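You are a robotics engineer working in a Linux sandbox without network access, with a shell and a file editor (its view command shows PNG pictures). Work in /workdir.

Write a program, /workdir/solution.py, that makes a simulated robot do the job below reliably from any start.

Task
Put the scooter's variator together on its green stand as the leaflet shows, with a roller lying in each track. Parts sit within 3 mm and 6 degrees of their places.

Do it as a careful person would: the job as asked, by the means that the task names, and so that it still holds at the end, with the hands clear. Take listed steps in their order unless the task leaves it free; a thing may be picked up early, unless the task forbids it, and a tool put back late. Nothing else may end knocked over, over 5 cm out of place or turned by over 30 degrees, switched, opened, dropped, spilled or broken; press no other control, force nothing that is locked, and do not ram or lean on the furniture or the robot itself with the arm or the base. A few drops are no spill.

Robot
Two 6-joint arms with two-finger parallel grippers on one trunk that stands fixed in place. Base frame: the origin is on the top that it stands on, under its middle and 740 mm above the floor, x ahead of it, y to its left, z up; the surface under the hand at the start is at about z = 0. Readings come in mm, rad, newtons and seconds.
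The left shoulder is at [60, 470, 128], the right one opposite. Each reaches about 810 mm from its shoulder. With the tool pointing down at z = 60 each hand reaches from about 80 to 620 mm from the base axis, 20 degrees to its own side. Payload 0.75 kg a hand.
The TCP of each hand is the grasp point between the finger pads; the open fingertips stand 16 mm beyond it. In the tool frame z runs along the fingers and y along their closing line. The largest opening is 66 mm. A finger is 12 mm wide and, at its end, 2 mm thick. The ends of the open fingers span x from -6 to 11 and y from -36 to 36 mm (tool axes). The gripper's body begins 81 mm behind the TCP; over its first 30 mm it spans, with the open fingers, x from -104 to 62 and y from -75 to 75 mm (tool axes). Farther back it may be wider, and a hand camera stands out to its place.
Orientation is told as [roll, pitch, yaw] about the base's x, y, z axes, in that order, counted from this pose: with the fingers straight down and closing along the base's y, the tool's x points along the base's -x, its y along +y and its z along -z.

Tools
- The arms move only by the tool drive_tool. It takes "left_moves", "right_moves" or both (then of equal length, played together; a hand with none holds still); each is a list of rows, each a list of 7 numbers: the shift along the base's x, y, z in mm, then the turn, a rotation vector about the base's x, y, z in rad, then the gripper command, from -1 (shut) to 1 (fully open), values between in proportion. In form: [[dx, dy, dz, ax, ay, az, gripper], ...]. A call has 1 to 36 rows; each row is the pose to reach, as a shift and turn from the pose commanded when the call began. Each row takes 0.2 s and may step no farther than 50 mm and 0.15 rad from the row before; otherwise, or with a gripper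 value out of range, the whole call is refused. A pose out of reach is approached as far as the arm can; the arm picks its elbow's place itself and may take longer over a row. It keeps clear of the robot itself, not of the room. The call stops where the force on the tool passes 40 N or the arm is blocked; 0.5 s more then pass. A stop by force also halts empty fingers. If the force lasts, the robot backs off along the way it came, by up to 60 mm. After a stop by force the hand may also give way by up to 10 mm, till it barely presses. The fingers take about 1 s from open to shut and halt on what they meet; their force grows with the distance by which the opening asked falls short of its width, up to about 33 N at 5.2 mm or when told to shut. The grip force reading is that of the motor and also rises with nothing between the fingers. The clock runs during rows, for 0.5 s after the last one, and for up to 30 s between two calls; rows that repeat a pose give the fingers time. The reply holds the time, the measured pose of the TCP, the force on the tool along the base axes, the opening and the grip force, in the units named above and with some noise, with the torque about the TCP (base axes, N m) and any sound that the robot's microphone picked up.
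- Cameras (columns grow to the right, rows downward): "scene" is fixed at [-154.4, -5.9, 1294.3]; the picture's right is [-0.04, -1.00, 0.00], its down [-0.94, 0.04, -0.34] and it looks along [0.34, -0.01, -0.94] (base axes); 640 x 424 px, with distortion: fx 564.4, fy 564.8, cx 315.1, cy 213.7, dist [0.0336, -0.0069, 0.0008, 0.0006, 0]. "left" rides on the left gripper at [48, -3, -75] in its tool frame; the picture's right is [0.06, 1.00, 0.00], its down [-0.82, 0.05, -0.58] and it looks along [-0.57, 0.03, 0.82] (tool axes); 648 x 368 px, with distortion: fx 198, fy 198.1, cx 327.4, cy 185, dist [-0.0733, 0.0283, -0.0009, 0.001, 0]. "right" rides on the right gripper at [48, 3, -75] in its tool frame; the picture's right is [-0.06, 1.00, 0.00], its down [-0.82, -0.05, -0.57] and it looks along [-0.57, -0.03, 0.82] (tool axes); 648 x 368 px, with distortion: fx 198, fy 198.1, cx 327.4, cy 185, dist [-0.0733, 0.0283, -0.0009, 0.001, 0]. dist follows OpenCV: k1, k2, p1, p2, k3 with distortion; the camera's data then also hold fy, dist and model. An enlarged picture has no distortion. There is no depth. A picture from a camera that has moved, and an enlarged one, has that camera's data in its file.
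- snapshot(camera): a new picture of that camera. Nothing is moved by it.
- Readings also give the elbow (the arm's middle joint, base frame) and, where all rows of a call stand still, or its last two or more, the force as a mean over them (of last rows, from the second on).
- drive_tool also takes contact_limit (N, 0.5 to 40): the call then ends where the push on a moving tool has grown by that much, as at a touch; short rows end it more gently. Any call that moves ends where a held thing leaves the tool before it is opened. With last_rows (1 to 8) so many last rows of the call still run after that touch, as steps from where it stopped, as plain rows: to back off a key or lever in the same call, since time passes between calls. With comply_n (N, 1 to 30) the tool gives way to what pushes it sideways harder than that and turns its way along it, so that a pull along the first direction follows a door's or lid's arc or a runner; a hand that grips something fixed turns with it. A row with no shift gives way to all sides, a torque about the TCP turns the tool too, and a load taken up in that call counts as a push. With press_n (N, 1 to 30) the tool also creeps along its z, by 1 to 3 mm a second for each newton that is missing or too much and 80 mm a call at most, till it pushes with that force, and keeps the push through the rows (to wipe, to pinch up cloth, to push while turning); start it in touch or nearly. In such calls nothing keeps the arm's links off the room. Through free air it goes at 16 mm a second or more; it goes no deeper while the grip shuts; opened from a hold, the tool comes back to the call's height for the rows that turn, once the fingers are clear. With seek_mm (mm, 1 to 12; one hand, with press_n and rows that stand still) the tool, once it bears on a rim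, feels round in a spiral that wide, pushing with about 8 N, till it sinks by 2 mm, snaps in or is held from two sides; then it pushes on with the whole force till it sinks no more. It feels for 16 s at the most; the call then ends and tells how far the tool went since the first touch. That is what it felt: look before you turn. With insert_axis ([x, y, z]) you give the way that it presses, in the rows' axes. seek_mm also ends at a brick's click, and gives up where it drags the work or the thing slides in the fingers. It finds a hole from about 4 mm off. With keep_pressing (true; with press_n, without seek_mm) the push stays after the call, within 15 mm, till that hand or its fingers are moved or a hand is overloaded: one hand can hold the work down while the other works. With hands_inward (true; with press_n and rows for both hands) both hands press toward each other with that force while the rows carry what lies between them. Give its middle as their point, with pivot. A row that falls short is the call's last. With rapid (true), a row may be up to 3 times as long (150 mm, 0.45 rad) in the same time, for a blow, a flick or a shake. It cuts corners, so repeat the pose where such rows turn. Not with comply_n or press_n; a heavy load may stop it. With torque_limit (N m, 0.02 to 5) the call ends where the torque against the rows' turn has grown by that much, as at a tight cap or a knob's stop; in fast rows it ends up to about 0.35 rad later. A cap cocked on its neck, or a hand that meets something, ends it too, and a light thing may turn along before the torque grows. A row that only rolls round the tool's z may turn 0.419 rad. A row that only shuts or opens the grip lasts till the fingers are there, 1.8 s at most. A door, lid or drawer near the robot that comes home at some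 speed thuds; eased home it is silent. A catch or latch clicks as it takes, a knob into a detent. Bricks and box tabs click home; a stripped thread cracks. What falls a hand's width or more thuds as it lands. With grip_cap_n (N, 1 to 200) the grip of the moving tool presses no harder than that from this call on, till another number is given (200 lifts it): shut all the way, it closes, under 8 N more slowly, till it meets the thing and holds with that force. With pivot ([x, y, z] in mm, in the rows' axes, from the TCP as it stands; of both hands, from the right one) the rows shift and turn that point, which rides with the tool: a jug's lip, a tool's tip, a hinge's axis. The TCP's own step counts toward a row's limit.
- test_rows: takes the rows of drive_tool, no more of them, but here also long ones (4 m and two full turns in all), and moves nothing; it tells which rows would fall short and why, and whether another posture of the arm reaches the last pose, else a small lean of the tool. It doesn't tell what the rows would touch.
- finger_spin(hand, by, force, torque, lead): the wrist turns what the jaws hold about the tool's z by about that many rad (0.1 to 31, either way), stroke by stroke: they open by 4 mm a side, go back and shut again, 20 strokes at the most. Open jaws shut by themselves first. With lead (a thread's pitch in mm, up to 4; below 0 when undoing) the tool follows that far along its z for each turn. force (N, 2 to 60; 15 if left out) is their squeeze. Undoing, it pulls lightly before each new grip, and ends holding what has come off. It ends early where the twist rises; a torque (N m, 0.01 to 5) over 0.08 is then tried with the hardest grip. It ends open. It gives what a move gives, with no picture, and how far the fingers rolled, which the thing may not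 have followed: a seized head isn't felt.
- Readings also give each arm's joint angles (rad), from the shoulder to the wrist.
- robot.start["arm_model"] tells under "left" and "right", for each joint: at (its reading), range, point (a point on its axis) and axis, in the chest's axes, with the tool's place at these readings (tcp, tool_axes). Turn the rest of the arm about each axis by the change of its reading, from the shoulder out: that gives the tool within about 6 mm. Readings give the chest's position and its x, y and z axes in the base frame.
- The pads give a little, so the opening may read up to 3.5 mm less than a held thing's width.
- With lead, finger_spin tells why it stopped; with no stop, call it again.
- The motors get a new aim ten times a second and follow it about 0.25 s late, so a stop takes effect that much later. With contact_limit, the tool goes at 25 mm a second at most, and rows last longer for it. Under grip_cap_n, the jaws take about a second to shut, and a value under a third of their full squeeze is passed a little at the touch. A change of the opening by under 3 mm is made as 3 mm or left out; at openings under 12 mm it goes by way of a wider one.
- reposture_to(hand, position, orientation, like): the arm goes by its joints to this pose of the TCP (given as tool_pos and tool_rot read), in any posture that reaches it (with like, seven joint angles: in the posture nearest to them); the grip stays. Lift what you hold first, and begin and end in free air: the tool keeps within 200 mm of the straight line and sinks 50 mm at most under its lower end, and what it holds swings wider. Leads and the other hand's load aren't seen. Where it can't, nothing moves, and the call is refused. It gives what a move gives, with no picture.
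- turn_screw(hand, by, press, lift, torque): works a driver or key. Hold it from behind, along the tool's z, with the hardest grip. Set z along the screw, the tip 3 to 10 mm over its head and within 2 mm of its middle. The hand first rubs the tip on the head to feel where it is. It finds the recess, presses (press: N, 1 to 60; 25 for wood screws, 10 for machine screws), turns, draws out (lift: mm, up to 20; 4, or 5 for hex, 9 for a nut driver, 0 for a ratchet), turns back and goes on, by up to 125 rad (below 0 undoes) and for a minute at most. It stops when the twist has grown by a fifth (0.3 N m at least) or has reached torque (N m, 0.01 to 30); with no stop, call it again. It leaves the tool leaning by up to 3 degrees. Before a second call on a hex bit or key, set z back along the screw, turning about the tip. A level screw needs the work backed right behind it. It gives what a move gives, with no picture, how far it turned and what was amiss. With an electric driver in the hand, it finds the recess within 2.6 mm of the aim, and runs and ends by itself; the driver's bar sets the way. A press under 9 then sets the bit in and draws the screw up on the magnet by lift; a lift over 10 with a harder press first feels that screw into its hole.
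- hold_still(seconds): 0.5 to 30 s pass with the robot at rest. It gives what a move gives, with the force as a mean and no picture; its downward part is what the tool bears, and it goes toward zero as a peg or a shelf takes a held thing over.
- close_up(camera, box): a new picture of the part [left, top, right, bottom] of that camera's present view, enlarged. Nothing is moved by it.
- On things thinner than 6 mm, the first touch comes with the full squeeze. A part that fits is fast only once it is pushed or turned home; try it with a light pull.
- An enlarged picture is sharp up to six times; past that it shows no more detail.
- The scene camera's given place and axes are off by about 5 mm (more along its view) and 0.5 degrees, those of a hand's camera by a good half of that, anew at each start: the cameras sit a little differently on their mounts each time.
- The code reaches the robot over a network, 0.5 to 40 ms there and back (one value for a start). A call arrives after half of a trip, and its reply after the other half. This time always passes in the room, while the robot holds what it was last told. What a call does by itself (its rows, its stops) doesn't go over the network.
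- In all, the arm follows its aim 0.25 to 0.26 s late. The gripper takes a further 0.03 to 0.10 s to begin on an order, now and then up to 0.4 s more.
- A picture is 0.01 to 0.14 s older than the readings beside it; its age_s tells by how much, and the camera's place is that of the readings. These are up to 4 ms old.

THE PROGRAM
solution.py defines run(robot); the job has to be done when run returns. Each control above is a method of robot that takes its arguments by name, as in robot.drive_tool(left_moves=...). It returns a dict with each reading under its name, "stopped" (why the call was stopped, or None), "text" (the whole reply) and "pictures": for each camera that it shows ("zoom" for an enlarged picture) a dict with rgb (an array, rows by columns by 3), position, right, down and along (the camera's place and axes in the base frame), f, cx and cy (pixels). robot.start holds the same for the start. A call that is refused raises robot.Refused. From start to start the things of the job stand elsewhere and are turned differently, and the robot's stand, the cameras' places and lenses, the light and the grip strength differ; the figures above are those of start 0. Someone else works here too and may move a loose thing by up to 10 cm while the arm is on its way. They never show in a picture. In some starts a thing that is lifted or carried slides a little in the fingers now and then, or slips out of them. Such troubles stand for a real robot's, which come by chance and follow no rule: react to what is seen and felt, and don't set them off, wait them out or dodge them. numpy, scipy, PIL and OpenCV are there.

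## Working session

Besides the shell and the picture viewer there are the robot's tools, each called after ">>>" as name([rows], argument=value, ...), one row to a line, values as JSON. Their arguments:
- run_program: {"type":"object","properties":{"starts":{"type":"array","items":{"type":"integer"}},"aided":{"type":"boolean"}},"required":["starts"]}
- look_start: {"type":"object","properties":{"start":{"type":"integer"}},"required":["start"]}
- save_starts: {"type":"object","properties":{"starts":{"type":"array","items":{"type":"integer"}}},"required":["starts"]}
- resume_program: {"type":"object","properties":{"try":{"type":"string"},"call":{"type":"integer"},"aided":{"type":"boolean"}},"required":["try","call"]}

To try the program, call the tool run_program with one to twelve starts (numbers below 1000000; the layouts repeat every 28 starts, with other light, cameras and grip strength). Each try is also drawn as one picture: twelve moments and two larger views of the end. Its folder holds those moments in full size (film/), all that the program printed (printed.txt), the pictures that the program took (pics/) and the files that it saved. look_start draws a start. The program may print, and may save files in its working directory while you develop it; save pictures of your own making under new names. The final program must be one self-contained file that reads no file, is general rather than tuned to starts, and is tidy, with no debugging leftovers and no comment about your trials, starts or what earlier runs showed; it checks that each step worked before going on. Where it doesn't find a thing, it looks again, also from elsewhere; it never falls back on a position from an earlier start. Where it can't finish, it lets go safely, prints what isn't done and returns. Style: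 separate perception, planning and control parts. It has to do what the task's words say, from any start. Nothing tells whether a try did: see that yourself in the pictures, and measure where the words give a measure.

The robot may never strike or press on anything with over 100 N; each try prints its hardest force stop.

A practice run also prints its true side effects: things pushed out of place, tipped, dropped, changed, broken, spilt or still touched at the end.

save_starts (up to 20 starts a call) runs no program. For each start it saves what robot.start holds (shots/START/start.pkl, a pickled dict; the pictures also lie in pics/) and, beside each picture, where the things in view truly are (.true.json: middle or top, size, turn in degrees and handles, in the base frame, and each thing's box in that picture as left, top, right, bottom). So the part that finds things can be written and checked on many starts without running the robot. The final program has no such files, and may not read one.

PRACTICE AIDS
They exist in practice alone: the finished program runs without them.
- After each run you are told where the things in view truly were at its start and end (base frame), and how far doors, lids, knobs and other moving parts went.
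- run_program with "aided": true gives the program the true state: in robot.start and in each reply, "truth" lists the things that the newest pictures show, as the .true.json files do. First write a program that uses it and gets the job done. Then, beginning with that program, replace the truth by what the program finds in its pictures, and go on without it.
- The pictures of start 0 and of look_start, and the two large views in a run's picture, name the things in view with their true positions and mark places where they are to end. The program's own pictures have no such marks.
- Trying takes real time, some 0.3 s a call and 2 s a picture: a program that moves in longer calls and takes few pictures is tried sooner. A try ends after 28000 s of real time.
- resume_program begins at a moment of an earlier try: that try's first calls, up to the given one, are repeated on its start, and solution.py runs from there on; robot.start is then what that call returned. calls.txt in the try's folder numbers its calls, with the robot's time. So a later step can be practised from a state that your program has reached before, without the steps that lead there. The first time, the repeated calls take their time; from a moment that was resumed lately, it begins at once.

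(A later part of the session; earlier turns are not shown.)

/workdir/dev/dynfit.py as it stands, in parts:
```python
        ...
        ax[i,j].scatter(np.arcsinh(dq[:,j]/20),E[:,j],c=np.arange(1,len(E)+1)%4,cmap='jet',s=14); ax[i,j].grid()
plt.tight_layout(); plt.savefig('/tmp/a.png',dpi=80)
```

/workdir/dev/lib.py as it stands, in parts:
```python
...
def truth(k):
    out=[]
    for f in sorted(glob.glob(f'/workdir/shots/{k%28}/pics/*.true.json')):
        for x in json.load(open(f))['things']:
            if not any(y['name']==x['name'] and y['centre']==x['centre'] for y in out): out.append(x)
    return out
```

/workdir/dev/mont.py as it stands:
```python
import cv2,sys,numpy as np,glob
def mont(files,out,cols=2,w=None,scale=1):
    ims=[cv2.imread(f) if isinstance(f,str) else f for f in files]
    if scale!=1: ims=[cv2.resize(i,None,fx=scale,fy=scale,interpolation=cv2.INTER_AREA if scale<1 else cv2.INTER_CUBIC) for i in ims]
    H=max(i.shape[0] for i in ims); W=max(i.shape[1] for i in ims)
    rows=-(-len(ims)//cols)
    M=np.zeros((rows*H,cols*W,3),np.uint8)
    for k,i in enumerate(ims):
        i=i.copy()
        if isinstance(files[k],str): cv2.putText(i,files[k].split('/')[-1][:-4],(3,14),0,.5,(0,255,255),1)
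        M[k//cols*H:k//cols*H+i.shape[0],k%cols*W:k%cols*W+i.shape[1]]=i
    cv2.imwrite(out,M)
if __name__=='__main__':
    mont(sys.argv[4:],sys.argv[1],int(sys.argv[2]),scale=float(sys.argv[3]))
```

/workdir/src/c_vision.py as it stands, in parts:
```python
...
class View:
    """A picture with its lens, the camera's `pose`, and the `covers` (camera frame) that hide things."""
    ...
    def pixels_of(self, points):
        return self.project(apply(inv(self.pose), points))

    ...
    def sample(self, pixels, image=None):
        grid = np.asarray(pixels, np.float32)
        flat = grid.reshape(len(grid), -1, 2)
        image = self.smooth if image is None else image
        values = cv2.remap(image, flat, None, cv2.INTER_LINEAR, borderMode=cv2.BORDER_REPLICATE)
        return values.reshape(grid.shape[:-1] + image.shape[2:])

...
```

```bash
cd /workdir; cat src/e_chain.py src/f_calibration.py src/g_arm.py; cat dev/lib.py; cat solution.py
```

```text
# ----------------------------------------------------------------------------------------------
# Kinematics
# ----------------------------------------------------------------------------------------------

SIDES = ('right', 'left')
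JOINTS = [0, 1, 3, 4, 5, 6]
DOWN = np.diag([-1., 1., -1.])


def read_pose(reply, side):
    matrix = Rotation.from_euler('xyz', reply[side + '_tool_rot']).as_matrix() @ DOWN
    return pose(matrix, reply[side + '_tool_pos'])


class Chain:
    """One arm's six joints, from the robot's own model of them."""

    def __init__(self, start, side):
        model = start['arm_model'][side]
        chest = shift(*start['chest position'])
        self.side = side
        self.at, self.limits = np.array(model['at'])[JOINTS], np.array(model['range'])[JOINTS]
        self.points, self.axes = apply(chest, model['point'])[JOINTS], unit(np.array(model['axis'])[JOINTS])
        self.tool = chest @ pose(orthonormal(np.transpose(model['tool_axes'])), model['tcp'])
        self.wrist = inv(self.tool) @ np.r_[self.points[4], 1]
        self.crosses = np.array([np.cross(np.eye(3), axis) for axis in self.axes])

    def frames(self, q):
        """The tool's pose, and a point on each joint's axis with that axis."""
        angles = (q - self.at)[:, None, None]
        turns = np.eye(3) + np.sin(angles) * self.crosses + (1 - np.cos(angles)) * self.crosses @ self.crosses
        matrix, origin, points, axes = np.eye(3), np.zeros(3), np.empty((6, 3)), np.empty((6, 3))
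        for j, turn in enumerate(turns):
            points[j], axes[j] = matrix @ self.points[j] + origin, matrix @ self.axes[j]
            matrix = matrix @ turn
            origin = points[j] - matrix @ self.points[j]
        return pose(matrix, origin) @ self.tool, points, axes

    def forward(self, q):
        return self.frames(q)[0]

    def jacobian(self, q, offset=np.eye(4)):
        """The pose `offset` on the tool, and how it turns (first three rows) and shifts with each joint."""
        tool, points, axes = self.frames(q)
        place = tool @ offset
        return place, np.r_[axes.T, np.cross(axes, place[:3, 3] - points).T]

    def solve(self, goal, q):
        """The joints for a tool pose, in the posture of q; None where there are none."""
        for _ in range(30):
            place, jacobian = self.jacobian(q)
            step = np.linalg.solve(jacobian, np.r_[rotvec(goal @ inv(place)), goal[:3, 3] - place[:3, 3]])
            size = np.abs(step).max()
            q = q + step * min(1, 0.5 / max(size, 1e-9))
            if size < 1e-4:
                return q
        return None

    def upright_posture(self, goal):
        """The joints for a tool pose with the elbow up, all well within their ranges; else None."""
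        wrist = goal @ self.wrist
        offset = wrist[:3] - self.points[1]
        upper, fore = np.linalg.norm(np.diff(self.points[[1, 2, 4]], axis=0), axis=1)
        if not 0.3 < np.linalg.norm(offset) / (upper + fore) < 0.975:
            return None
        azimuth = heading(offset)
        q = self.solve(goal, np.array([azimuth, 0.3, 1.3, 0, 1.5, wrap(azimuth - heading(goal[:, 1]) + np.pi / 2)]))
        if q is None:
            return None
        q = wrap(q)
        return q if np.all((q > self.limits[:, 0] + 0.12) & (q < self.limits[:, 1] - 0.12)) else None

    def joints_of(self, reply):
        """The joint readings, sharpened by the finer reading of the tool's place."""
        q = np.array(reply[self.side + '_joint angles'])[JOINTS]
        read, (place, jacobian) = read_pose(reply, self.side), self.jacobian(q)
        weighted = jacobian.T * np.repeat([1 / 0.0007 ** 2, 1 / 0.12 ** 2], 3)
        error = np.r_[rotvec(read @ inv(place)), read[:3, 3] - place[:3, 3]]
        return q + np.linalg.solve(weighted @ jacobian + np.eye(6) / 0.0006 ** 2, weighted @ error)


class Calibration:
    """How the arms truly stand in the pulley's frame, worked out from sightings of the pulley.

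    The unknowns are a correction of the robot's place and, for each arm, the offsets of its joint
    readings and a correction of its camera's mount.
    """

    DEVIATIONS = np.r_[0.002, 0.002, 0.05, 15, 15, 2,
                       [0.02, 0.01, 0.01, 0.05, 0.02, 0.04, 0.005, 0.005, 0.005, 2.5, 2.5, 2.5] * 2]
    NOISE = np.repeat([0.0025, 0.35], 3)
    MIDDLE = np.array([0, 0, 55.])

    def __init__(self, start):
        self.chains = {side: Chain(start, side) for side in SIDES}
        self.mounts = {side: inv(chain.forward(chain.joints_of(start))) @ View(start['pictures'][side]).pose
                       for side, chain in self.chains.items()}
        self.rough_base, self.errors, self.sightings = np.eye(4), np.zeros(30), []

    @staticmethod
    def columns(side):
        return np.arange(12) + 6 + 12 * SIDES.index(side)

    def base(self):
        return step_pose(self.errors[:6]) @ self.rough_base

    def offsets(self, side):
        return self.errors[self.columns(side)[:6]]

    def mount(self, side):
        return self.mounts[side] @ step_pose(self.errors[self.columns(side)[6:]])

    def camera(self, side, q):
        return self.base() @ self.chains[side].forward(q + self.offsets(side)) @ self.mount(side)

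    def misfit(self, side, q, camera):
        """How far a sighting lies from the model, and how the unknowns would change that."""
        base = self.base()
        tool, points, axes = self.chains[side].frames(q + self.offsets(side))
        expected = base @ tool @ self.mount(side)
        error = camera @ inv(expected)

        def turns(about, through):
            return np.r_[about.T, np.cross(about, self.MIDDLE - through).T]

        def shifts(along):
            return np.r_[np.zeros((3, 3)), along]
        jacobian = np.zeros((6, 30))
        jacobian[:, :6] = np.c_[turns(np.eye(3), np.zeros(3)), shifts(np.eye(3))]
        jacobian[:, self.columns(side)] = np.c_[turns(axes @ base[:3, :3].T, apply(base, points)),
                                                turns(expected[:3, :3].T, expected[:3, 3]),
                                                shifts(expected[:3, :3])]
        residual = np.r_[rotvec(error), apply(error, self.MIDDLE) - self.MIDDLE]
        return residual / self.NOISE, jacobian / self.NOISE[:, None]

    def add(self, side, q, camera):
        """Takes in that the camera truly stood at this pose when the joints read q."""
        if not self.sightings:
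            moved = camera @ inv(self.camera(side, q))
            self.rough_base = pose(rot_z(heading(moved[:, 0])), moved[:3, 3] * [1, 1, 0])
        self.sightings.append((side, q, camera))
        for k in range(3):
            normal, pull = np.diag(self.DEVIATIONS ** -2.), -self.errors / self.DEVIATIONS ** 2
            for sighting in self.sightings:
                residual, jacobian = self.misfit(*sighting)
                weight = 1 / (1 + residual @ residual / 30) if k else 1
                normal, pull = normal + weight * jacobian.T @ jacobian, pull + weight * jacobian.T @ residual
            self.errors = self.errors + np.linalg.solve(normal, pull)
# ----------------------------------------------------------------------------------------------
# Control: one arm with soft, sticking joints, its fingers and its camera
# ----------------------------------------------------------------------------------------------

FULL_OPENING = 66.


class Trouble(Exception):
    """A step did not work out."""


class Arm:
    """Moves the hand (origin midway between the fingertips) to true poses in the pulley's frame."""

    def __init__(self, robot, side, calibration):
        self.robot, self.side, self.calibration = robot, side, calibration
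        self.chain = calibration.chains[side]
        self.hand_in_camera = inv(calibration.mounts[side]) @ shift(5, 0, 13)
        self.lens = View(robot.start['pictures'][side])
        self.opening, self.bias = FULL_OPENING, np.zeros(6)
        self.note(robot.start)
        self.command = self.q + self.resistance(self.q)[0]

    def note(self, reply):
        self.q, self.width = self.chain.joints_of(reply), reply[self.side + '_width']

    def camera(self, q=None):
        return self.calibration.camera(self.side, self.q if q is None else q)

    def hand(self, q=None):
        return self.camera(q) @ self.hand_in_camera

    def joints_for(self, hand, near=None):
        """The joint readings at which the hand truly has this pose; None if it is out of reach."""
        offsets = self.calibration.offsets(self.side)
        tool = inv(self.calibration.base()) @ hand @ inv(self.calibration.mount(self.side) @ self.hand_in_camera)
        q = self.chain.upright_posture(tool) if near is None else self.chain.solve(tool, near + offsets)
        return None if q is None else q - offsets

    def resistance(self, q):
        """How far the command has to lead each joint: against its load, and against its friction."""
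        levers = -self.chain.jacobian(q)[1][5] / 100
        load = np.array([0, 5.2, 0, 0, 0, 0]) - levers * [0, 5.2, 3.7, 10, 7.5, 0]
        friction = np.array([5.2, 0, 0, 3, 3.1, 6.5]) + np.abs(levers) * [0, 2.9, 3.05, 0, 0, 0]
        return load / 1000 + self.bias, friction / 1000

    def rows_for(self, commands):
        """Rows for drive_tool through these joint commands, none too long, each with its command."""
        rows, last = [], self.command
        for command in commands:
            step = pose_step(inv(self.chain.forward(last)) @ self.chain.forward(command))
            count = int(1 + max(np.linalg.norm(step[:3]) / 0.145, np.linalg.norm(step[3:]) / 48))
            rows += [last + (command - last) * k / count for k in range(1, count + 1)]
            last = command
        return rows

    def send(self, commands):
        rows = self.rows_for(commands)
        for first in range(0, len(rows), 36):
            chunk, origin = rows[first:first + 36], self.chain.forward(self.command)
            grip = float(np.clip(2 * self.opening / FULL_OPENING - 1, -1, 1))
            moves = [[*(tool[:3, 3] - origin[:3, 3]).tolist(), *rotvec(tool @ inv(origin)).tolist(), grip]
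                     for tool in map(self.chain.forward, chunk)]
            reply = self.robot.drive_tool(**{self.side + '_moves': moves})
            self.note(reply)
            self.command = chunk[-1]
            if reply['stopped']:
                self.command = self.q + self.resistance(self.q)[0]
                raise Trouble(f"the {self.side} arm was stopped: {reply['stopped']}")

    def follow(self, path):
        """Runs through these joint readings, one a row, and leaves each joint at rest in its play."""
        commands, last, lead = [], self.q, np.zeros(6)
        for q in path:
            load, friction = self.resistance(q)
            if np.abs(q - last).max() > 1e-6:
                lead = np.clip((q - last) / 0.0005, -1, 1) * (np.abs(q - last) > 0.0002)
            commands.append(q + load + lead * friction)
            last = q
        self.send(commands + [commands[-1], last + load])

    def line(self, start, goal, slow=0.):
        """Joint readings along a straight line between two sets of them; the last `slow` mm go slowly."""
        a, b = self.hand(start)[:3, 3], self.hand(goal)[:3, 3]
        length = max(np.linalg.norm(b - a), 1e-6)
        turn = 4 * max(np.linalg.norm(rotvec(inv(self.hand(q)) @ self.hand(q + (goal - start) / 4)))
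                       for q in (start, (start + goal) / 2))
        share = max(1 - slow / length, 0)
        fast, gentle = int(np.ceil(share * max(length / 38, turn / 0.125))), int(np.ceil(min(slow, length) / 3))
        path = []
        for t in np.r_[np.linspace(0, share, fast + 1)[1:], np.linspace(share, 1, gentle + 1)[1:]]:
            between = start + (goal - start) * t
            q = self.joints_for(pose(self.hand(between)[:3, :3], a + (b - a) * t), between)
            path.append(between if q is None or np.abs(q - between).max() > 0.7 else q)
        return path

    def go(self, *goals, slow=0., opening=None):
        """Moves along straight lines through these poses."""
        path = [self.q]
        for k, goal in enumerate(goals, 1):
            q = self.joints_for(goal)
            if q is None:
                raise Trouble(f'a pose is out of the {self.side} arm\'s reach')
            path += self.line(path[-1], q, slow if k == len(goals) else 0) + [q] * (k < len(goals))
        if opening is not None:
            self.opening = opening
        self.follow(path[1:])

    def jump(self, goal):
        """Goes to a pose in free air by the robot's own way, which also makes the command known."""
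        q = self.joints_for(goal)
        if q is None:
            raise Trouble(f'a pose is out of the {self.side} arm\'s reach')
        q = q + self.resistance(q)[0]
        tool = self.chain.forward(q)
        angles = Rotation.from_matrix(tool[:3, :3] @ DOWN).as_euler('xyz')
        reply = self.robot.reposture_to(hand=self.side, position=tool[:3, 3].tolist(),
                                        orientation=angles.tolist(), like=np.insert(q, 2, 0).tolist())
        self.note(reply)
        self.command = q

    def grip(self, opening):
        self.opening = opening
        self.send([self.command])

    def look(self, point=None, radius=None):
        """An enlarged picture that shows `radius` mm round a point, or else the whole view."""
        camera, size = self.camera(), self.lens.size
        if point is None:
            picture = self.robot.snapshot(camera=self.side)['pictures'][self.side]
        else:
            seen = apply(inv(camera), point)
            half = size / size[1] * np.clip(radius * self.lens.f[1] / max(seen[2], 1), size[1] / 12, size[1] / 2)
            middle = np.clip(self.lens.project(seen), half, size - half)
            box = np.round(np.r_[middle - half, middle + half]).astype(int).tolist()
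            picture = self.robot.close_up(camera=self.side, box=box)['pictures']['zoom']
        view = View(picture)
        view.pose, view.covers = camera, [(finger_mesh(self.width), self.hand_in_camera)]
        return view
import glob as _g
for _f in sorted(_g.glob('/workdir/src/*.py')):
    exec(compile(open(_f).read(),_f,'exec'),globals())
import pickle,json,glob,time
np.set_printoptions(precision=2,suppress=True,linewidth=200)
def overlay(view,bodies,covers=(),scale=1,gamma=0.7,cols=((0,0,255),(255,255,0),(255,0,255),(0,255,0),(0,255,255)),text=None):
    im=((view.rgb[...,::-1]/255.)**gamma*255).astype(np.uint8)
    im=cv2.resize(im,None,fx=scale,fy=scale,interpolation=cv2.INTER_CUBIC)
    for k,(m,T) in enumerate(bodies):
        P,_=edge_samples(view,m,T,[b for j,b in enumerate(bodies) if j!=k]+list(covers),count=300)
        if not len(P): continue
        for u in (view.project(apply(T,P))+.5)*scale-.5:
            cv2.circle(im,tuple(int(x) for x in np.round(u*8)),6 if scale>1 else 3,cols[k%len(cols)],-1,cv2.LINE_AA,3)
    if text: cv2.putText(im,text,(3,im.shape[0]-6),0,.5,(0,255,255),1)
    return im
from mont import mont
def truth(k):
    out=[]
    for f in sorted(glob.glob(f'/workdir/shots/{k%28}/pics/*.true.json')):
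        for x in json.load(open(f))['things']:
            if not any(y['name']==x['name'] and y['centre']==x['centre'] for y in out): out.append(x)
    return out
import sys; sys.path.insert(0,'/workdir/dev')
from lib import *
def hand_axes(yaw,pitch): return rot_z(yaw)@rot(-Y*pitch)@DOWN
def vantage(arm,target,distance,yaw,slant,off=10):
    yaw,slant=np.radians(yaw),np.radians(slant)
    R=hand_axes(yaw,slant-np.radians(off)); cam=np.array(target)-distance*hand_axes(yaw,slant)[:,2]
    return pose(R,cam-R@inv(arm.hand_in_camera)[:3,3])
def run(robot):
    t0=time.time(); out=dict(start=robot.start,survey=[],close=[],cal=[])
    k=[k for k in range(28) if np.abs(np.array(pickle.load(open(f'/workdir/shots/{k}/start.pkl','rb'))['pictures']['scene']['position'])-robot.start['pictures']['scene']['position']).max()<1][0]
    tr=truth(k); C=np.array([x for x in tr if x['name']=='variator pulley'][0]['centre'])*[1,1,0]
    cal=Calibration(robot.start); R,L=(Arm(robot,s,cal) for s in SIDES)
    def park(a): return cal.base()@pose(DOWN,[290,-400 if a is R else 400,220])
    L.jump(park(L)); R.jump(vantage(R,[300,-130,0],360,0,5))
    for a in (R,L):
        v=a.look(a.hand()[:3,3],33); f=find_fingers(v,a.hand_in_camera,a.width); a.hand_in_camera=f.pose; print(a.side,'fingers',round(f.score,2),inv(f.pose)[:3,3])
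    v=R.look(); g=find_stand(v); out['wide']=v.rgb
    v=R.look(g+[0,0,40],100); f=find_pulley(v,pose(point=g),np.radians(np.arange(0,360,10))); print('stand',g-C,round(f.score,2),f.pose[:3,3]-C,np.degrees(rotvec(f.pose)))
    cal.add('right',R.q,inv(f.pose)@v.pose)
    def sight(a,*p):
        goal=vantage(a,[0,0,50],*p)
        if a.joints_for(goal) is None: print("no sight"); return
        a.go(goal); e=a.hand()[:3,3]-goal[:3,3]
        v=a.look([0,0,45],70); f=find_pulley(v,np.eye(4)); print(a.side,'sight %.2f'%f.score,'miss',apply(f.pose,[0,0,55])-[0,0,55],np.degrees(rotvec(f.pose)),'move err',e)
        cal.add(a.side,a.q,inv(f.pose)@v.pose); out['cal'].append((a.side,a.q,inv(f.pose)@v.pose))
    def keep(v): return dict(rgb=v.rgb,f=v.f[0],cx=v.centre[0],cy=v.centre[1],position=v.pose[:3,3],right=v.pose[:3,0],down=v.pose[:3,1],along=v.pose[:3,2])
    def survey(a,ys):
        for y,sl in ys:
            t=apply(cal.base(),[280,y,0]); a.go(vantage(a,t,340,90 if a is R else -90,sl,7)); out['survey'].append((keep(a.look(t,155)),a.width,a.hand_in_camera))
    def close(a):
        for x in tr:
            if x['name'] not in('pulley boss','roller weight','slide piece','thrust collar','ramp plate'): continue
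            c=np.array(x['centre'])
            if (c[1]<0)!=(a is R) or np.hypot(*c[:2])<170: continue
            if x['name']=='roller weight' and x['tilt']<45 and np.random.rand()<.5: continue
            p=c-C; az=np.degrees(heading(c-[60,-470 if a is R else 470,0]))
            goal=vantage(a,p,185,az*.5,22,14)
            if a.joints_for(goal) is None: print('unreach',c); continue
            up=goal.copy(); up[2,3]=125; here=a.hand(); here[2,3]=max(here[2,3],125)
            if a.joints_for(up) is None or a.joints_for(here) is None: print('unreach up',c); continue
            a.go(here,up,goal); out['close'].append((x,p,keep(a.look(p,36 if x['name']!='ramp plate' else 60)),a.width,a.hand_in_camera))
        here=a.hand(); here[2,3]=max(here[2,3],140); a.go(here,park(a))
    for p in ((220,70,30),(200,150,10),(200,-60,10)): sight(R,*p)
    survey(R,((-30,15),(-200,5),(-370,0))); close(R)
    for p in ((330,-70,40),(360,-92,52)): sight(L,*p)
    survey(L,((130,5),(290,0))); close(L)
    out['C']=C; out['base']=cal.base(); out['k']=k
    print('errors',cal.errors[:3]*1000,cal.errors[3:6],cal.offsets('right')*1000,cal.offsets('left')*1000,'base',cal.base()[:3,3]+C)
    if k==0:
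        L.go(cal.base()@pose(hand_axes(-np.pi/2,1.35),[260,130,250])); R.go(cal.base()@pose(DOWN,[260,-150,150]))
        out['side']=keep(L.look(R.hand()[:3,3]+[0,0,110],140)); out['rh']=R.hand()
    pickle.dump(out,open('log.pkl','wb')); print(time.time()-t0)
```

```bash
cd /workdir; cat dev/mont.py; ls runs; ls start0/pics
```

```text
import cv2,sys,numpy as np,glob
def mont(files,out,cols=2,w=None,scale=1):
    ims=[cv2.imread(f) if isinstance(f,str) else f for f in files]
    if scale!=1: ims=[cv2.resize(i,None,fx=scale,fy=scale,interpolation=cv2.INTER_AREA if scale<1 else cv2.INTER_CUBIC) for i in ims]
    H=max(i.shape[0] for i in ims); W=max(i.shape[1] for i in ims)
    rows=-(-len(ims)//cols)
    M=np.zeros((rows*H,cols*W,3),np.uint8)
    for k,i in enumerate(ims):
        i=i.copy()
        if isinstance(files[k],str): cv2.putText(i,files[k].split('/')[-1][:-4],(3,14),0,.5,(0,255,255),1)
        M[k//cols*H:k//cols*H+i.shape[0],k%cols*W:k%cols*W+i.shape[1]]=i
    cv2.imwrite(out,M)
if __name__=='__main__':
    mont(sys.argv[4:],sys.argv[1],int(sys.argv[2]),scale=float(sys.argv[3]))
003_start0
004_start0
005_start0
006_start0
007_start1
007_start2
007_start5
008_start1
008_start2
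008_start3
009_start0
009_start2
009_start3
010_start2
011_start0
011_start27
012_start0
012_start10
012_start14
012_start18
012_start21
012_start27
000_left.json
000_left.png
000_right.json
000_right.png
000_scene.json
000_scene.png
```

View /workdir/start0/pics/000_scene.png

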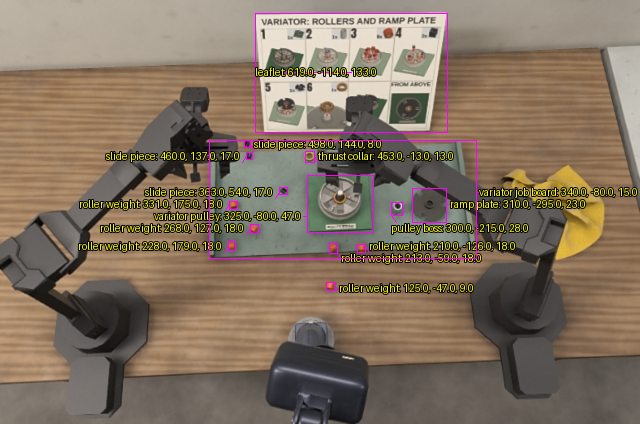

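```bash
cd /workdir/dev; cat > t_close.py <<'E'
from lib import *
ims=[]
for k in (0,27,14):
    d=pickle.load(open(f'../runs/012_start{k}/log.pkl','rb'))
    for x,p,pic,w,h in d['close']:
        v=View(pic); im=v.rgb[...,::-1].copy()
        im=im[:,140:508]; im=cv2.resize(im,(260,260),interpolation=cv2.INTER_AREA)
        cv2.putText(im,f"{k} {x['name'][:6]} t{x['tilt']:.0f} y{x['yaw']:.0f}",(3,14),0,.5,(0,255,255),1)
        ims.append(im)
print(len(ims), v.rgb.shape, v.f, x)
mont(ims,'/tmp/a.png',6)
E
python t_close.py
```

```text
23 (372, 648, 3) [851.3 851.3] {'name': 'slide piece', 'centre': [484.0, 124.0, 6.0], 'size': [12.0, 11.0, 15.0], 'yaw': -100.0, 'tilt': 90, 'foot_top_z': [0.0, 11.0]}
```

View /tmp/a.png

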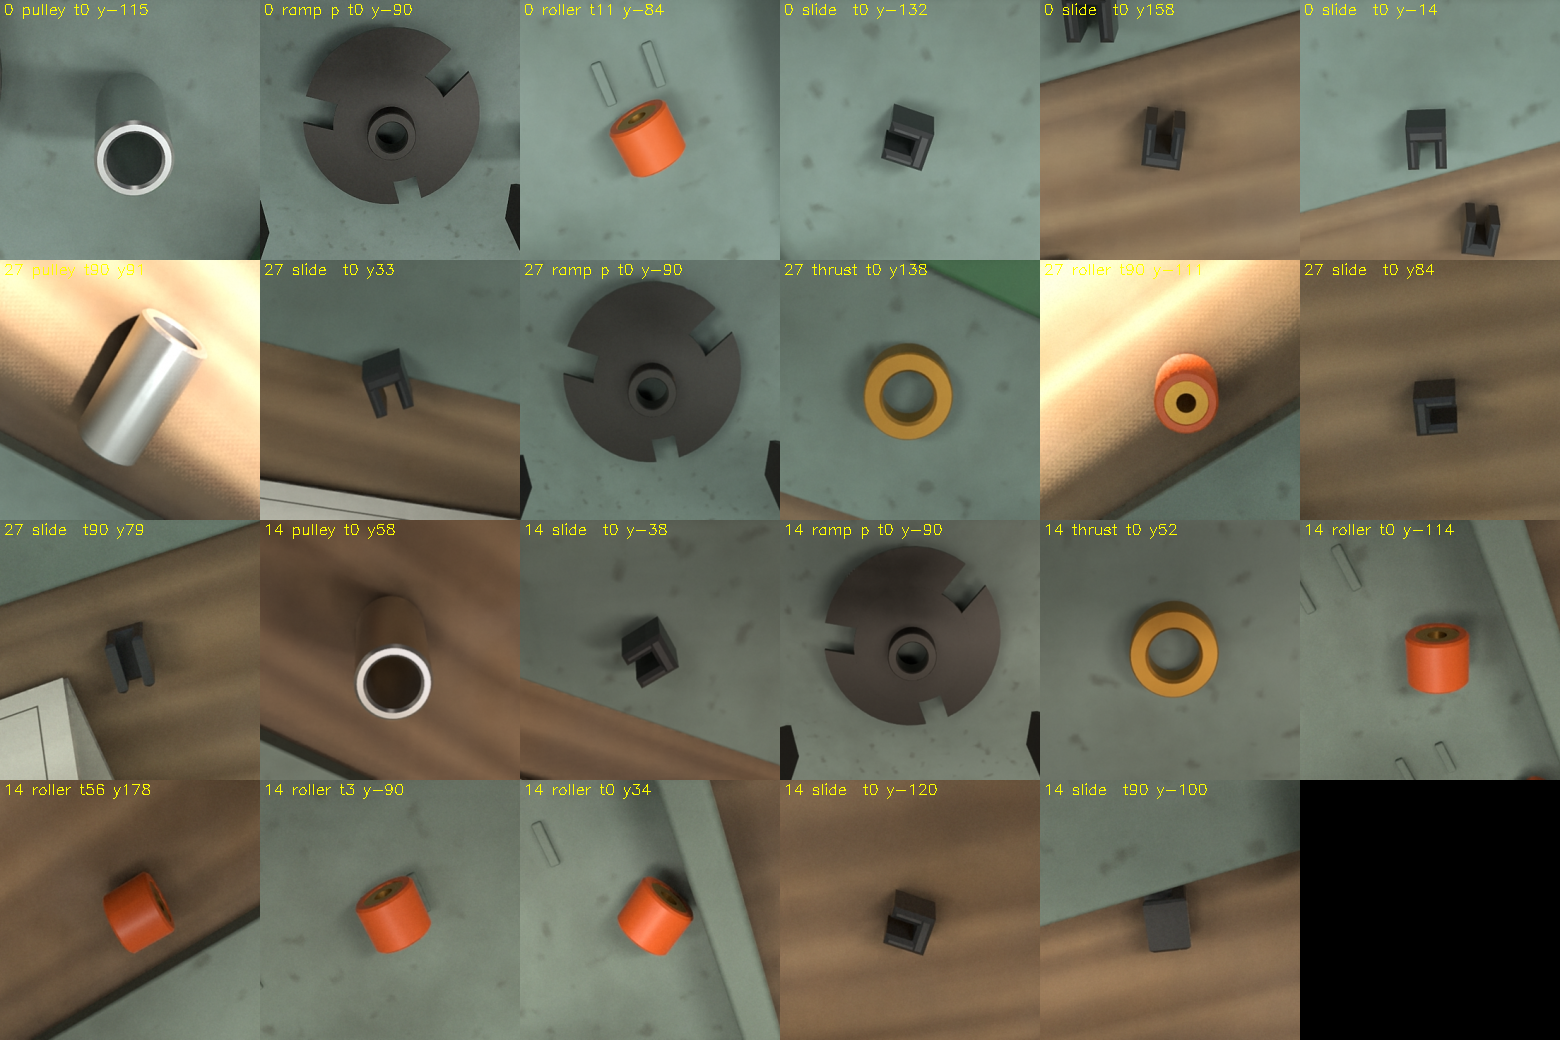

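```bash
cd /workdir/dev; cat > t_odd.py <<'E'
from lib import *
for k in range(28):
    tr=truth(k); C=np.array([x for x in tr if x['name']=='variator pulley'][0]['centre'])*[1,1,0]
    s=''
    for x in tr:
        if x['name'] not in('pulley boss','roller weight','slide piece','thrust collar','ramp plate'): continue
        c=np.array(x['centre'])-C; h=x['foot_top_z']
        norm={'pulley boss':38,'roller weight':18,'slide piece':15,'thrust collar':8,'ramp plate':10.5}[x['name']]
        odd=abs(h[1]-h[0]-norm)>1.1 or (x['name']!='roller weight' and x['tilt']>1) or (x['name']!='ramp plate' and min(abs(h[0]),abs(h[0]-9))>0.6)
        if odd: s+=f" | {x['name'][:6]} {c.astype(int).tolist()} t{x['tilt']} z{h}"
    print(k,C[:2].astype(int),s, '##', sorted(set(x['name'] for x in tr)-{'pulley boss','roller weight','slide piece','thrust collar','ramp plate','variator pulley','leaflet','variator job board'}))
E
python t_odd.py; python mont.py /tmp/a.png 5 0.5 $(for k in 1 2 3 5 7 8 10 11 13 14 16 18 20 21 22 23 25 26 27 9; do ls ../shots/$k/pics/*scene.png; done)
```

```text
0 [325 -80]  | roller [-112, 21, 18] t11 z[7.0, 28.0] | roller [-97, 259, 18] t11 z[7.0, 28.0] | roller [-57, 207, 18] t11 z[7.0, 28.0] | roller [-115, -46, 18] t11 z[7.0, 28.0] | roller [6, 255, 18] t11 z[7.0, 28.0] ## []
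1 [ 325 -180]  ## []
2 [275 -80]  ## []
3 [ 325 -180]  | roller [-43, -133, 18] t11 z[7.0, 28.0] | roller [-135, 179, 9] t79 z[-2.0, 19.0] | roller [-41, 262, 18] t11 z[7.0, 28.0] | roller [-99, 59, 18] t11 z[7.0, 28.0] | roller [-102, -48, 18] t11 z[7.0, 28.0] | roller [-118, 265, 18] t11 z[7.0, 28.0] ## []
4 [ 325 -180]  | roller [-108, -139, 18] t11 z[7.0, 28.0] | roller [-167, 185, 9] t146 z[-4.0, 21.0] | roller [-90, 287, 18] t169 z[7.0, 28.0] | roller [22, 277, 18] t11 z[7.0, 28.0] ## []
5 [ 325 -130]  | roller [-118, -72, 18] t11 z[7.0, 28.0] | roller [-72, 167, 18] t11 z[7.0, 28.0] | roller [30, 260, 18] t176 z[8.0, 28.0] | roller [-152, 268, 7] t90 z[0.0, 14.0] ## []
6 [325 -80]  | roller [-62, 321, 9] t11 z[-2.0, 19.0] ## []
7 [ 325 -180]  | pulley [-81, 131, 29] t7 z[9.0, 49.0] | roller [-139, 78, 7] t90 z[0.0, 14.0] | roller [-29, 232, 18] t11 z[7.0, 28.0] | roller [-110, -73, 18] t14 z[7.0, 29.0] | roller [-29, 273, 18] t11 z[7.0, 28.0] ## []
8 [325 -80]  ## []
9 [325 -80]  | roller [12, 344, 9] t101 z[-2.0, 19.0] ## []
10 [325 -80]  | pulley [-91, 143, 29] t6 z[9.0, 49.0] | roller [-111, 21, 18] t11 z[7.0, 28.0] | roller [-140, 79, 7] t90 z[0.0, 14.0] | roller [-130, 292, 9] t11 z[-2.0, 19.0] | roller [-142, -84, 7] t90 z[0.0, 14.0] | roller [-152, 239, 9] t146 z[-4.0, 21.0] | roller [-84, 276, 18] t11 z[7.0, 28.0] ## ['yellow cloth']
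11 [ 325 -180]  ## []
12 [275 -80]  | roller [-142, 124, 7] t90 z[0.0, 14.0] | roller [-118, 168, 18] t11 z[7.0, 28.0] | roller [15, 271, 18] t11 z[7.0, 28.0] | roller [-53, 146, 18] t11 z[7.0, 28.0] | roller [-117, 255, 18] t11 z[7.0, 28.0] ## ['yellow cloth']
13 [ 325 -130]  | pulley [-21, 131, 29] t7 z[9.0, 49.0] | roller [-34, -126, 18] t11 z[7.0, 28.0] | roller [-141, 23, 7] t90 z[0.0, 14.0] | roller [-41, 281, 18] t11 z[7.0, 28.0] | roller [-110, 181, 18] t11 z[7.0, 28.0] | roller [-54, 238, 18] t23 z[6.0, 30.0] | roller [-6, 284, 18] t11 z[7.0, 28.0] ## []
14 [ 325 -130]  | roller [-140, 203, 9] t56 z[-4.0, 21.0] | slide  [159, 254, 6] t90 z[0.0, 11.0] ## []
15 [ 325 -130]  | roller [-109, -10, 18] t11 z[7.0, 28.0] | roller [-117, -112, 18] t11 z[7.0, 28.0] | roller [-108, 154, 18] t11 z[7.0, 28.0] | roller [-35, 185, 18] t96 z[8.0, 28.0] | roller [-117, 265, 18] t11 z[7.0, 28.0] ## []
16 [ 325 -180]  ## []
17 [ 325 -180]  | roller [-96, -78, 18] t11 z[7.0, 28.0] | roller [-110, -22, 18] t11 z[7.0, 28.0] | roller [-60, 193, 18] t101 z[7.0, 28.0] | roller [-13, 288, 18] t119 z[6.0, 30.0] ## []
18 [ 325 -180]  | slide  [167, 94, 6] t90 z[0.0, 12.0] ## []
19 [325 -80]  ## []
20 [275 -80]  | roller [-119, 171, 18] t11 z[7.0, 28.0] | roller [-26, 287, 18] t11 z[7.0, 28.0] | roller [-116, -92, 18] t11 z[7.0, 28.0] | roller [-105, 273, 18] t11 z[7.0, 28.0] ## []
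21 [ 325 -130]  | pulley [-152, 90, 10] t90 z[-3.0, 24.0] | roller [-115, -47, 18] t11 z[7.0, 28.0] | roller [-139, 137, 7] t90 z[0.0, 14.0] | roller [-31, 287, 18] t11 z[7.0, 28.0] | roller [-33, 107, 18] t11 z[7.0, 28.0] | roller [-71, 287, 18] t136 z[5.0, 31.0] ## []
22 [ 325 -180]  | pulley [-155, 84, 11] t90 z[-4.0, 25.0] | roller [-148, 281, 9] t113 z[-3.0, 21.0] ## []
23 [325 -80]  | pulley [-146, -130, 11] t90 z[-2.0, 23.0] | roller [-142, 255, 7] t90 z[0.0, 14.0] ## []
24 [ 325 -180]  | roller [-152, -9, 9] t169 z[-2.0, 19.0] ## []
25 [275 -80]  | roller [-218, 103, 9] t100 z[-1.0, 20.0] | roller [-149, 288, 9] t11 z[-2.0, 19.0] ## []
26 [ 325 -130]  | roller [-22, -102, 18] t11 z[7.0, 28.0] | roller [-146, -8, 7] t90 z[0.0, 14.0] | roller [-102, 288, 18] t11 z[7.0, 28.0] | roller [-115, 181, 18] t11 z[7.0, 28.0] | roller [-13, 127, 20] t11 z[9.0, 30.0] | roller [-74, 319, 9] t11 z[-2.0, 19.0] ## []
27 [275 -80]  | pulley [-156, -220, 10] t90 z[-1.0, 22.0] | roller [-133, 152, 9] t56 z[-4.0, 21.0] | roller [-147, -21, 9] t146 z[-4.0, 21.0] | roller [-116, 12, 18] t11 z[7.0, 28.0] | roller [-142, 259, 7] t90 z[0.0, 14.0] | slide  [175, 214, 6] t90 z[0.0, 12.0] ## []
```

View /tmp/a.png

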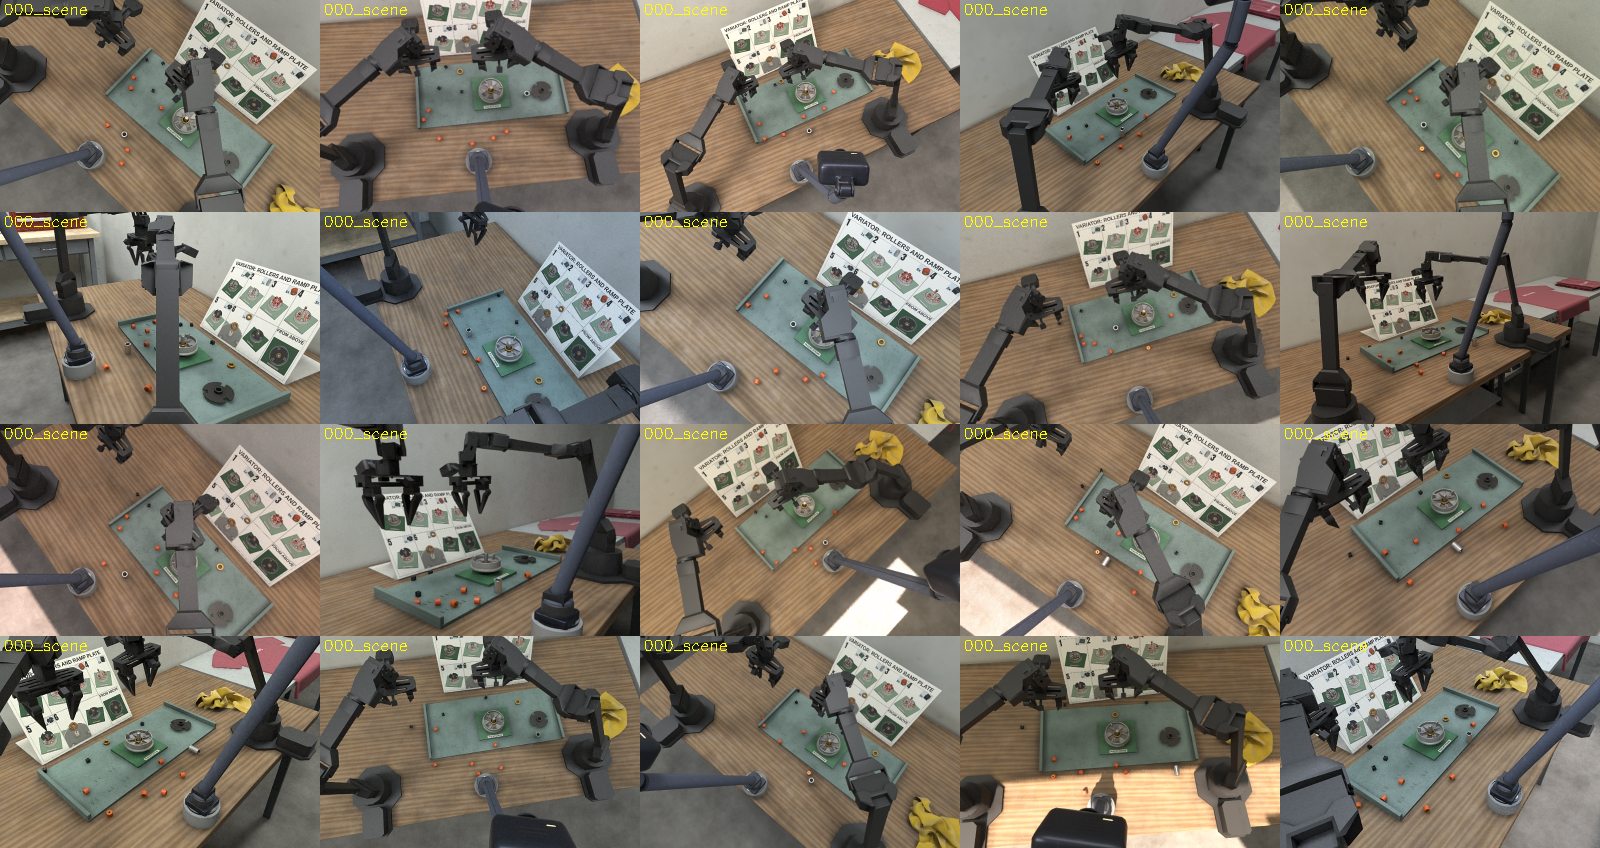

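```bash
cd /workdir/dev; cat > t_col.py <<'E'
from lib import *
KN={'pulley boss':'boss','roller weight':'roller','slide piece':'slide','thrust collar':'collar','ramp plate':'plate'}
for k in (0,27,14,18,21,10):
    d=pickle.load(open(f'../runs/012_start{k}/log.pkl','rb'))
    for x,p,pic,w,h in d['close']:
        v=View(pic); kind=KN[x['name']]
        q=p+{'boss':[8.9,0,19],'roller':[0,0,0],'slide':[0,0,0],'collar':[10,0,4],'plate':[20,0,0]}[kind]
        u=v.pixels_of(q); c=v.sample(u[None]+np.zeros((1,2)),cv2.blur(v.rgb.astype(np.float32),(5,5)))[0]
        bg=np.median(v.rgb.reshape(-1,3),0); l=np.log(c+8); b=np.log(bg+8)
        print(k,kind,c.astype(int),bg.astype(int),'rg %.2f gb %.2f | bg rg %.2f gb %.2f  dark %.2f'%(l[0]-l[1],l[1]-l[2],b[0]-b[1],b[1]-b[2],(l-b).mean()))
E
python t_col.py | sort -k2,2 -s
```

```text
0 boss [195 199 193] [111 127 118] rg -0.02 gb 0.03 | bg rg -0.13 gb 0.07  dark 0.48
27 boss [186 192 186] [213 183 148] rg -0.03 gb 0.03 | bg rg 0.15 gb 0.20  dark 0.05
14 boss [201 190 178] [109  84  63] rg 0.05 gb 0.06 | bg rg 0.24 gb 0.26  dark 0.77
18 boss [63 66 65] [96 96 83] rg -0.03 gb 0.01 | bg rg 0.00 gb 0.13  dark -0.31
21 boss [239 247 244] [150 129 104] rg -0.03 gb 0.01 | bg rg 0.14 gb 0.20  dark 0.63
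10 boss [104 123 121] [ 98 115 114] rg -0.16 gb 0.01 | bg rg -0.15 gb 0.01  dark 0.06
27 collar [170 126  53] [103 118 106] rg 0.28 gb 0.79 | bg rg -0.13 gb 0.10  dark -0.03
14 collar [187 129  51] [106 111  98] rg 0.35 gb 0.83 | bg rg -0.04 gb 0.12  dark 0.04
18 collar [152 111  47] [95 95 86] rg 0.30 gb 0.77 | bg rg 0.00 gb 0.09  dark 0.02
21 collar [216 167  75] [133 147 137] rg 0.24 gb 0.75 | bg rg -0.09 gb 0.07  dark 0.01
10 collar [165 134  63] [ 92 115 116] rg 0.19 gb 0.69 | bg rg -0.21 gb -0.01  dark 0.05
0 plate [63 62 58] [ 95 108 100] rg 0.01 gb 0.06 | bg rg -0.12 gb 0.07  dark -0.45
27 plate [56 56 51] [ 94 108  99] rg 0.01 gb 0.07 | bg rg -0.13 gb 0.08  dark -0.54
14 plate [64 58 50] [95 96 85] rg 0.09 gb 0.12 | bg rg -0.01 gb 0.11  dark -0.42
18 plate [49 48 46] [76 86 81] rg 0.02 gb 0.03 | bg rg -0.11 gb 0.05  dark -0.46
21 plate [71 72 68] [116 133 126] rg -0.01 gb 0.05 | bg rg -0.13 gb 0.05  dark -0.52
10 plate [58 64 64] [ 99 121 123] rg -0.07 gb -0.01 | bg rg -0.19 gb -0.02  dark -0.55
0 roller [244 125  75] [130 149 139] rg 0.64 gb 0.47 | bg rg -0.13 gb 0.07  dark -0.04
27 roller [196 151  63] [176 136 102] rg 0.25 gb 0.81 | bg rg 0.25 gb 0.27  dark -0.08
14 roller [221 109  70] [114 117 103] rg 0.67 gb 0.40 | bg rg -0.02 gb 0.12  dark 0.08
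14 roller [158  66  31] [108  86  64] rg 0.81 gb 0.62 | bg rg 0.21 gb 0.27  dark -0.15
14 roller [211  98  58] [114 122 107] rg 0.72 gb 0.47 | bg rg -0.06 gb 0.12  dark -0.05
14 roller [245 121  79] [127 130 114] rg 0.67 gb 0.39 | bg rg -0.02 gb 0.12  dark 0.08
18 roller [191 104  79] [ 99 102  91] rg 0.57 gb 0.26 | bg rg -0.03 gb 0.11  dark 0.17
18 roller [152  75  52] [80 88 84] rg 0.65 gb 0.32 | bg rg -0.09 gb 0.04  dark 0.01
18 roller [185  89  58] [94 93 86] rg 0.68 gb 0.38 | bg rg 0.01 gb 0.07  dark 0.09
21 roller [186  89  53] [140 119  95] rg 0.69 gb 0.46 | bg rg 0.15 gb 0.21  dark -0.17
21 roller [238 130  91] [132 152 145] rg 0.58 gb 0.33 | bg rg -0.13 gb 0.04  dark -0.00
21 roller [42 20  3] [125 103  80] rg 0.56 gb 0.88 | bg rg 0.18 gb 0.23  dark -1.43
21 roller [250 134  92] [136 140 128] rg 0.60 gb 0.35 | bg rg -0.03 gb 0.08  dark 0.08
21 roller [254 142  97] [144 146 134] rg 0.56 gb 0.35 | bg rg -0.01 gb 0.08  dark 0.08
10 roller [195 103  75] [103 114 109] rg 0.60 gb 0.29 | bg rg -0.09 gb 0.04  dark 0.06
10 roller [100  78  37] [97 89 76] rg 0.22 gb 0.65 | bg rg 0.08 gb 0.14  dark -0.23
10 roller [132 106  53] [105  97  84] rg 0.20 gb 0.62 | bg rg 0.07 gb 0.13  dark -0.03
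10 roller [170  79  47] [104  90  75] rg 0.71 gb 0.46 | bg rg 0.13 gb 0.17  dark -0.02
10 roller [193 110  88] [ 97 109 107] rg 0.53 gb 0.21 | bg rg -0.11 gb 0.02  dark 0.16
0 slide [79 82 82] [127 147 136] rg -0.04 gb 0.01 | bg rg -0.14 gb 0.07  dark -0.48
0 slide [28 24 18] [129 115  90] rg 0.12 gb 0.20 | bg rg 0.11 gb 0.23  dark -1.31
0 slide [74 78 77] [131 143 132] rg -0.04 gb 0.01 | bg rg -0.08 gb 0.08  dark -0.53
27 slide [100  85  64] [96 98 82] rg 0.15 gb 0.25 | bg rg -0.02 gb 0.16  dark -0.10
27 slide [38 35 28] [109  93  69] rg 0.07 gb 0.19 | bg rg 0.15 gb 0.27  dark -0.83
27 slide [32 33 31] [102  93  69] rg -0.03 gb 0.05 | bg rg 0.09 gb 0.27  dark -0.86
14 slide [15 16 13] [96 96 85] rg -0.04 gb 0.12 | bg rg 0.00 gb 0.11  dark -1.48
14 slide [48 46 44] [116  93  69] rg 0.04 gb 0.04 | bg rg 0.21 gb 0.27  dark -0.60
14 slide [66 65 62] [113 109  83] rg 0.02 gb 0.04 | bg rg 0.03 gb 0.25  dark -0.40
18 slide [48 50 50] [81 75 63] rg -0.03 gb -0.01 | bg rg 0.07 gb 0.16  dark -0.33
18 slide [35 35 37] [ 91 103  99] rg -0.02 gb -0.05 | bg rg -0.11 gb 0.04  dark -0.87
21 slide [32 39 38] [116 136 129] rg -0.17 gb 0.04 | bg rg -0.15 gb 0.05  dark -1.11
21 slide [19 13  8] [133 113  87] rg 0.24 gb 0.27 | bg rg 0.15 gb 0.24  dark -1.70
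21 slide [25 20 16] [138 114  88] rg 0.18 gb 0.14 | bg rg 0.18 gb 0.24  dark -1.42
10 slide [15 18 19] [ 92 106 104] rg -0.12 gb -0.06 | bg rg -0.13 gb 0.02  dark -1.44
10 slide [21 24 26] [ 97 102  94] rg -0.09 gb -0.05 | bg rg -0.05 gb 0.08  dark -1.20
10 slide [15 18 19] [ 96 114 112] rg -0.13 gb -0.02 | bg rg -0.16 gb 0.02  dark -1.49
```

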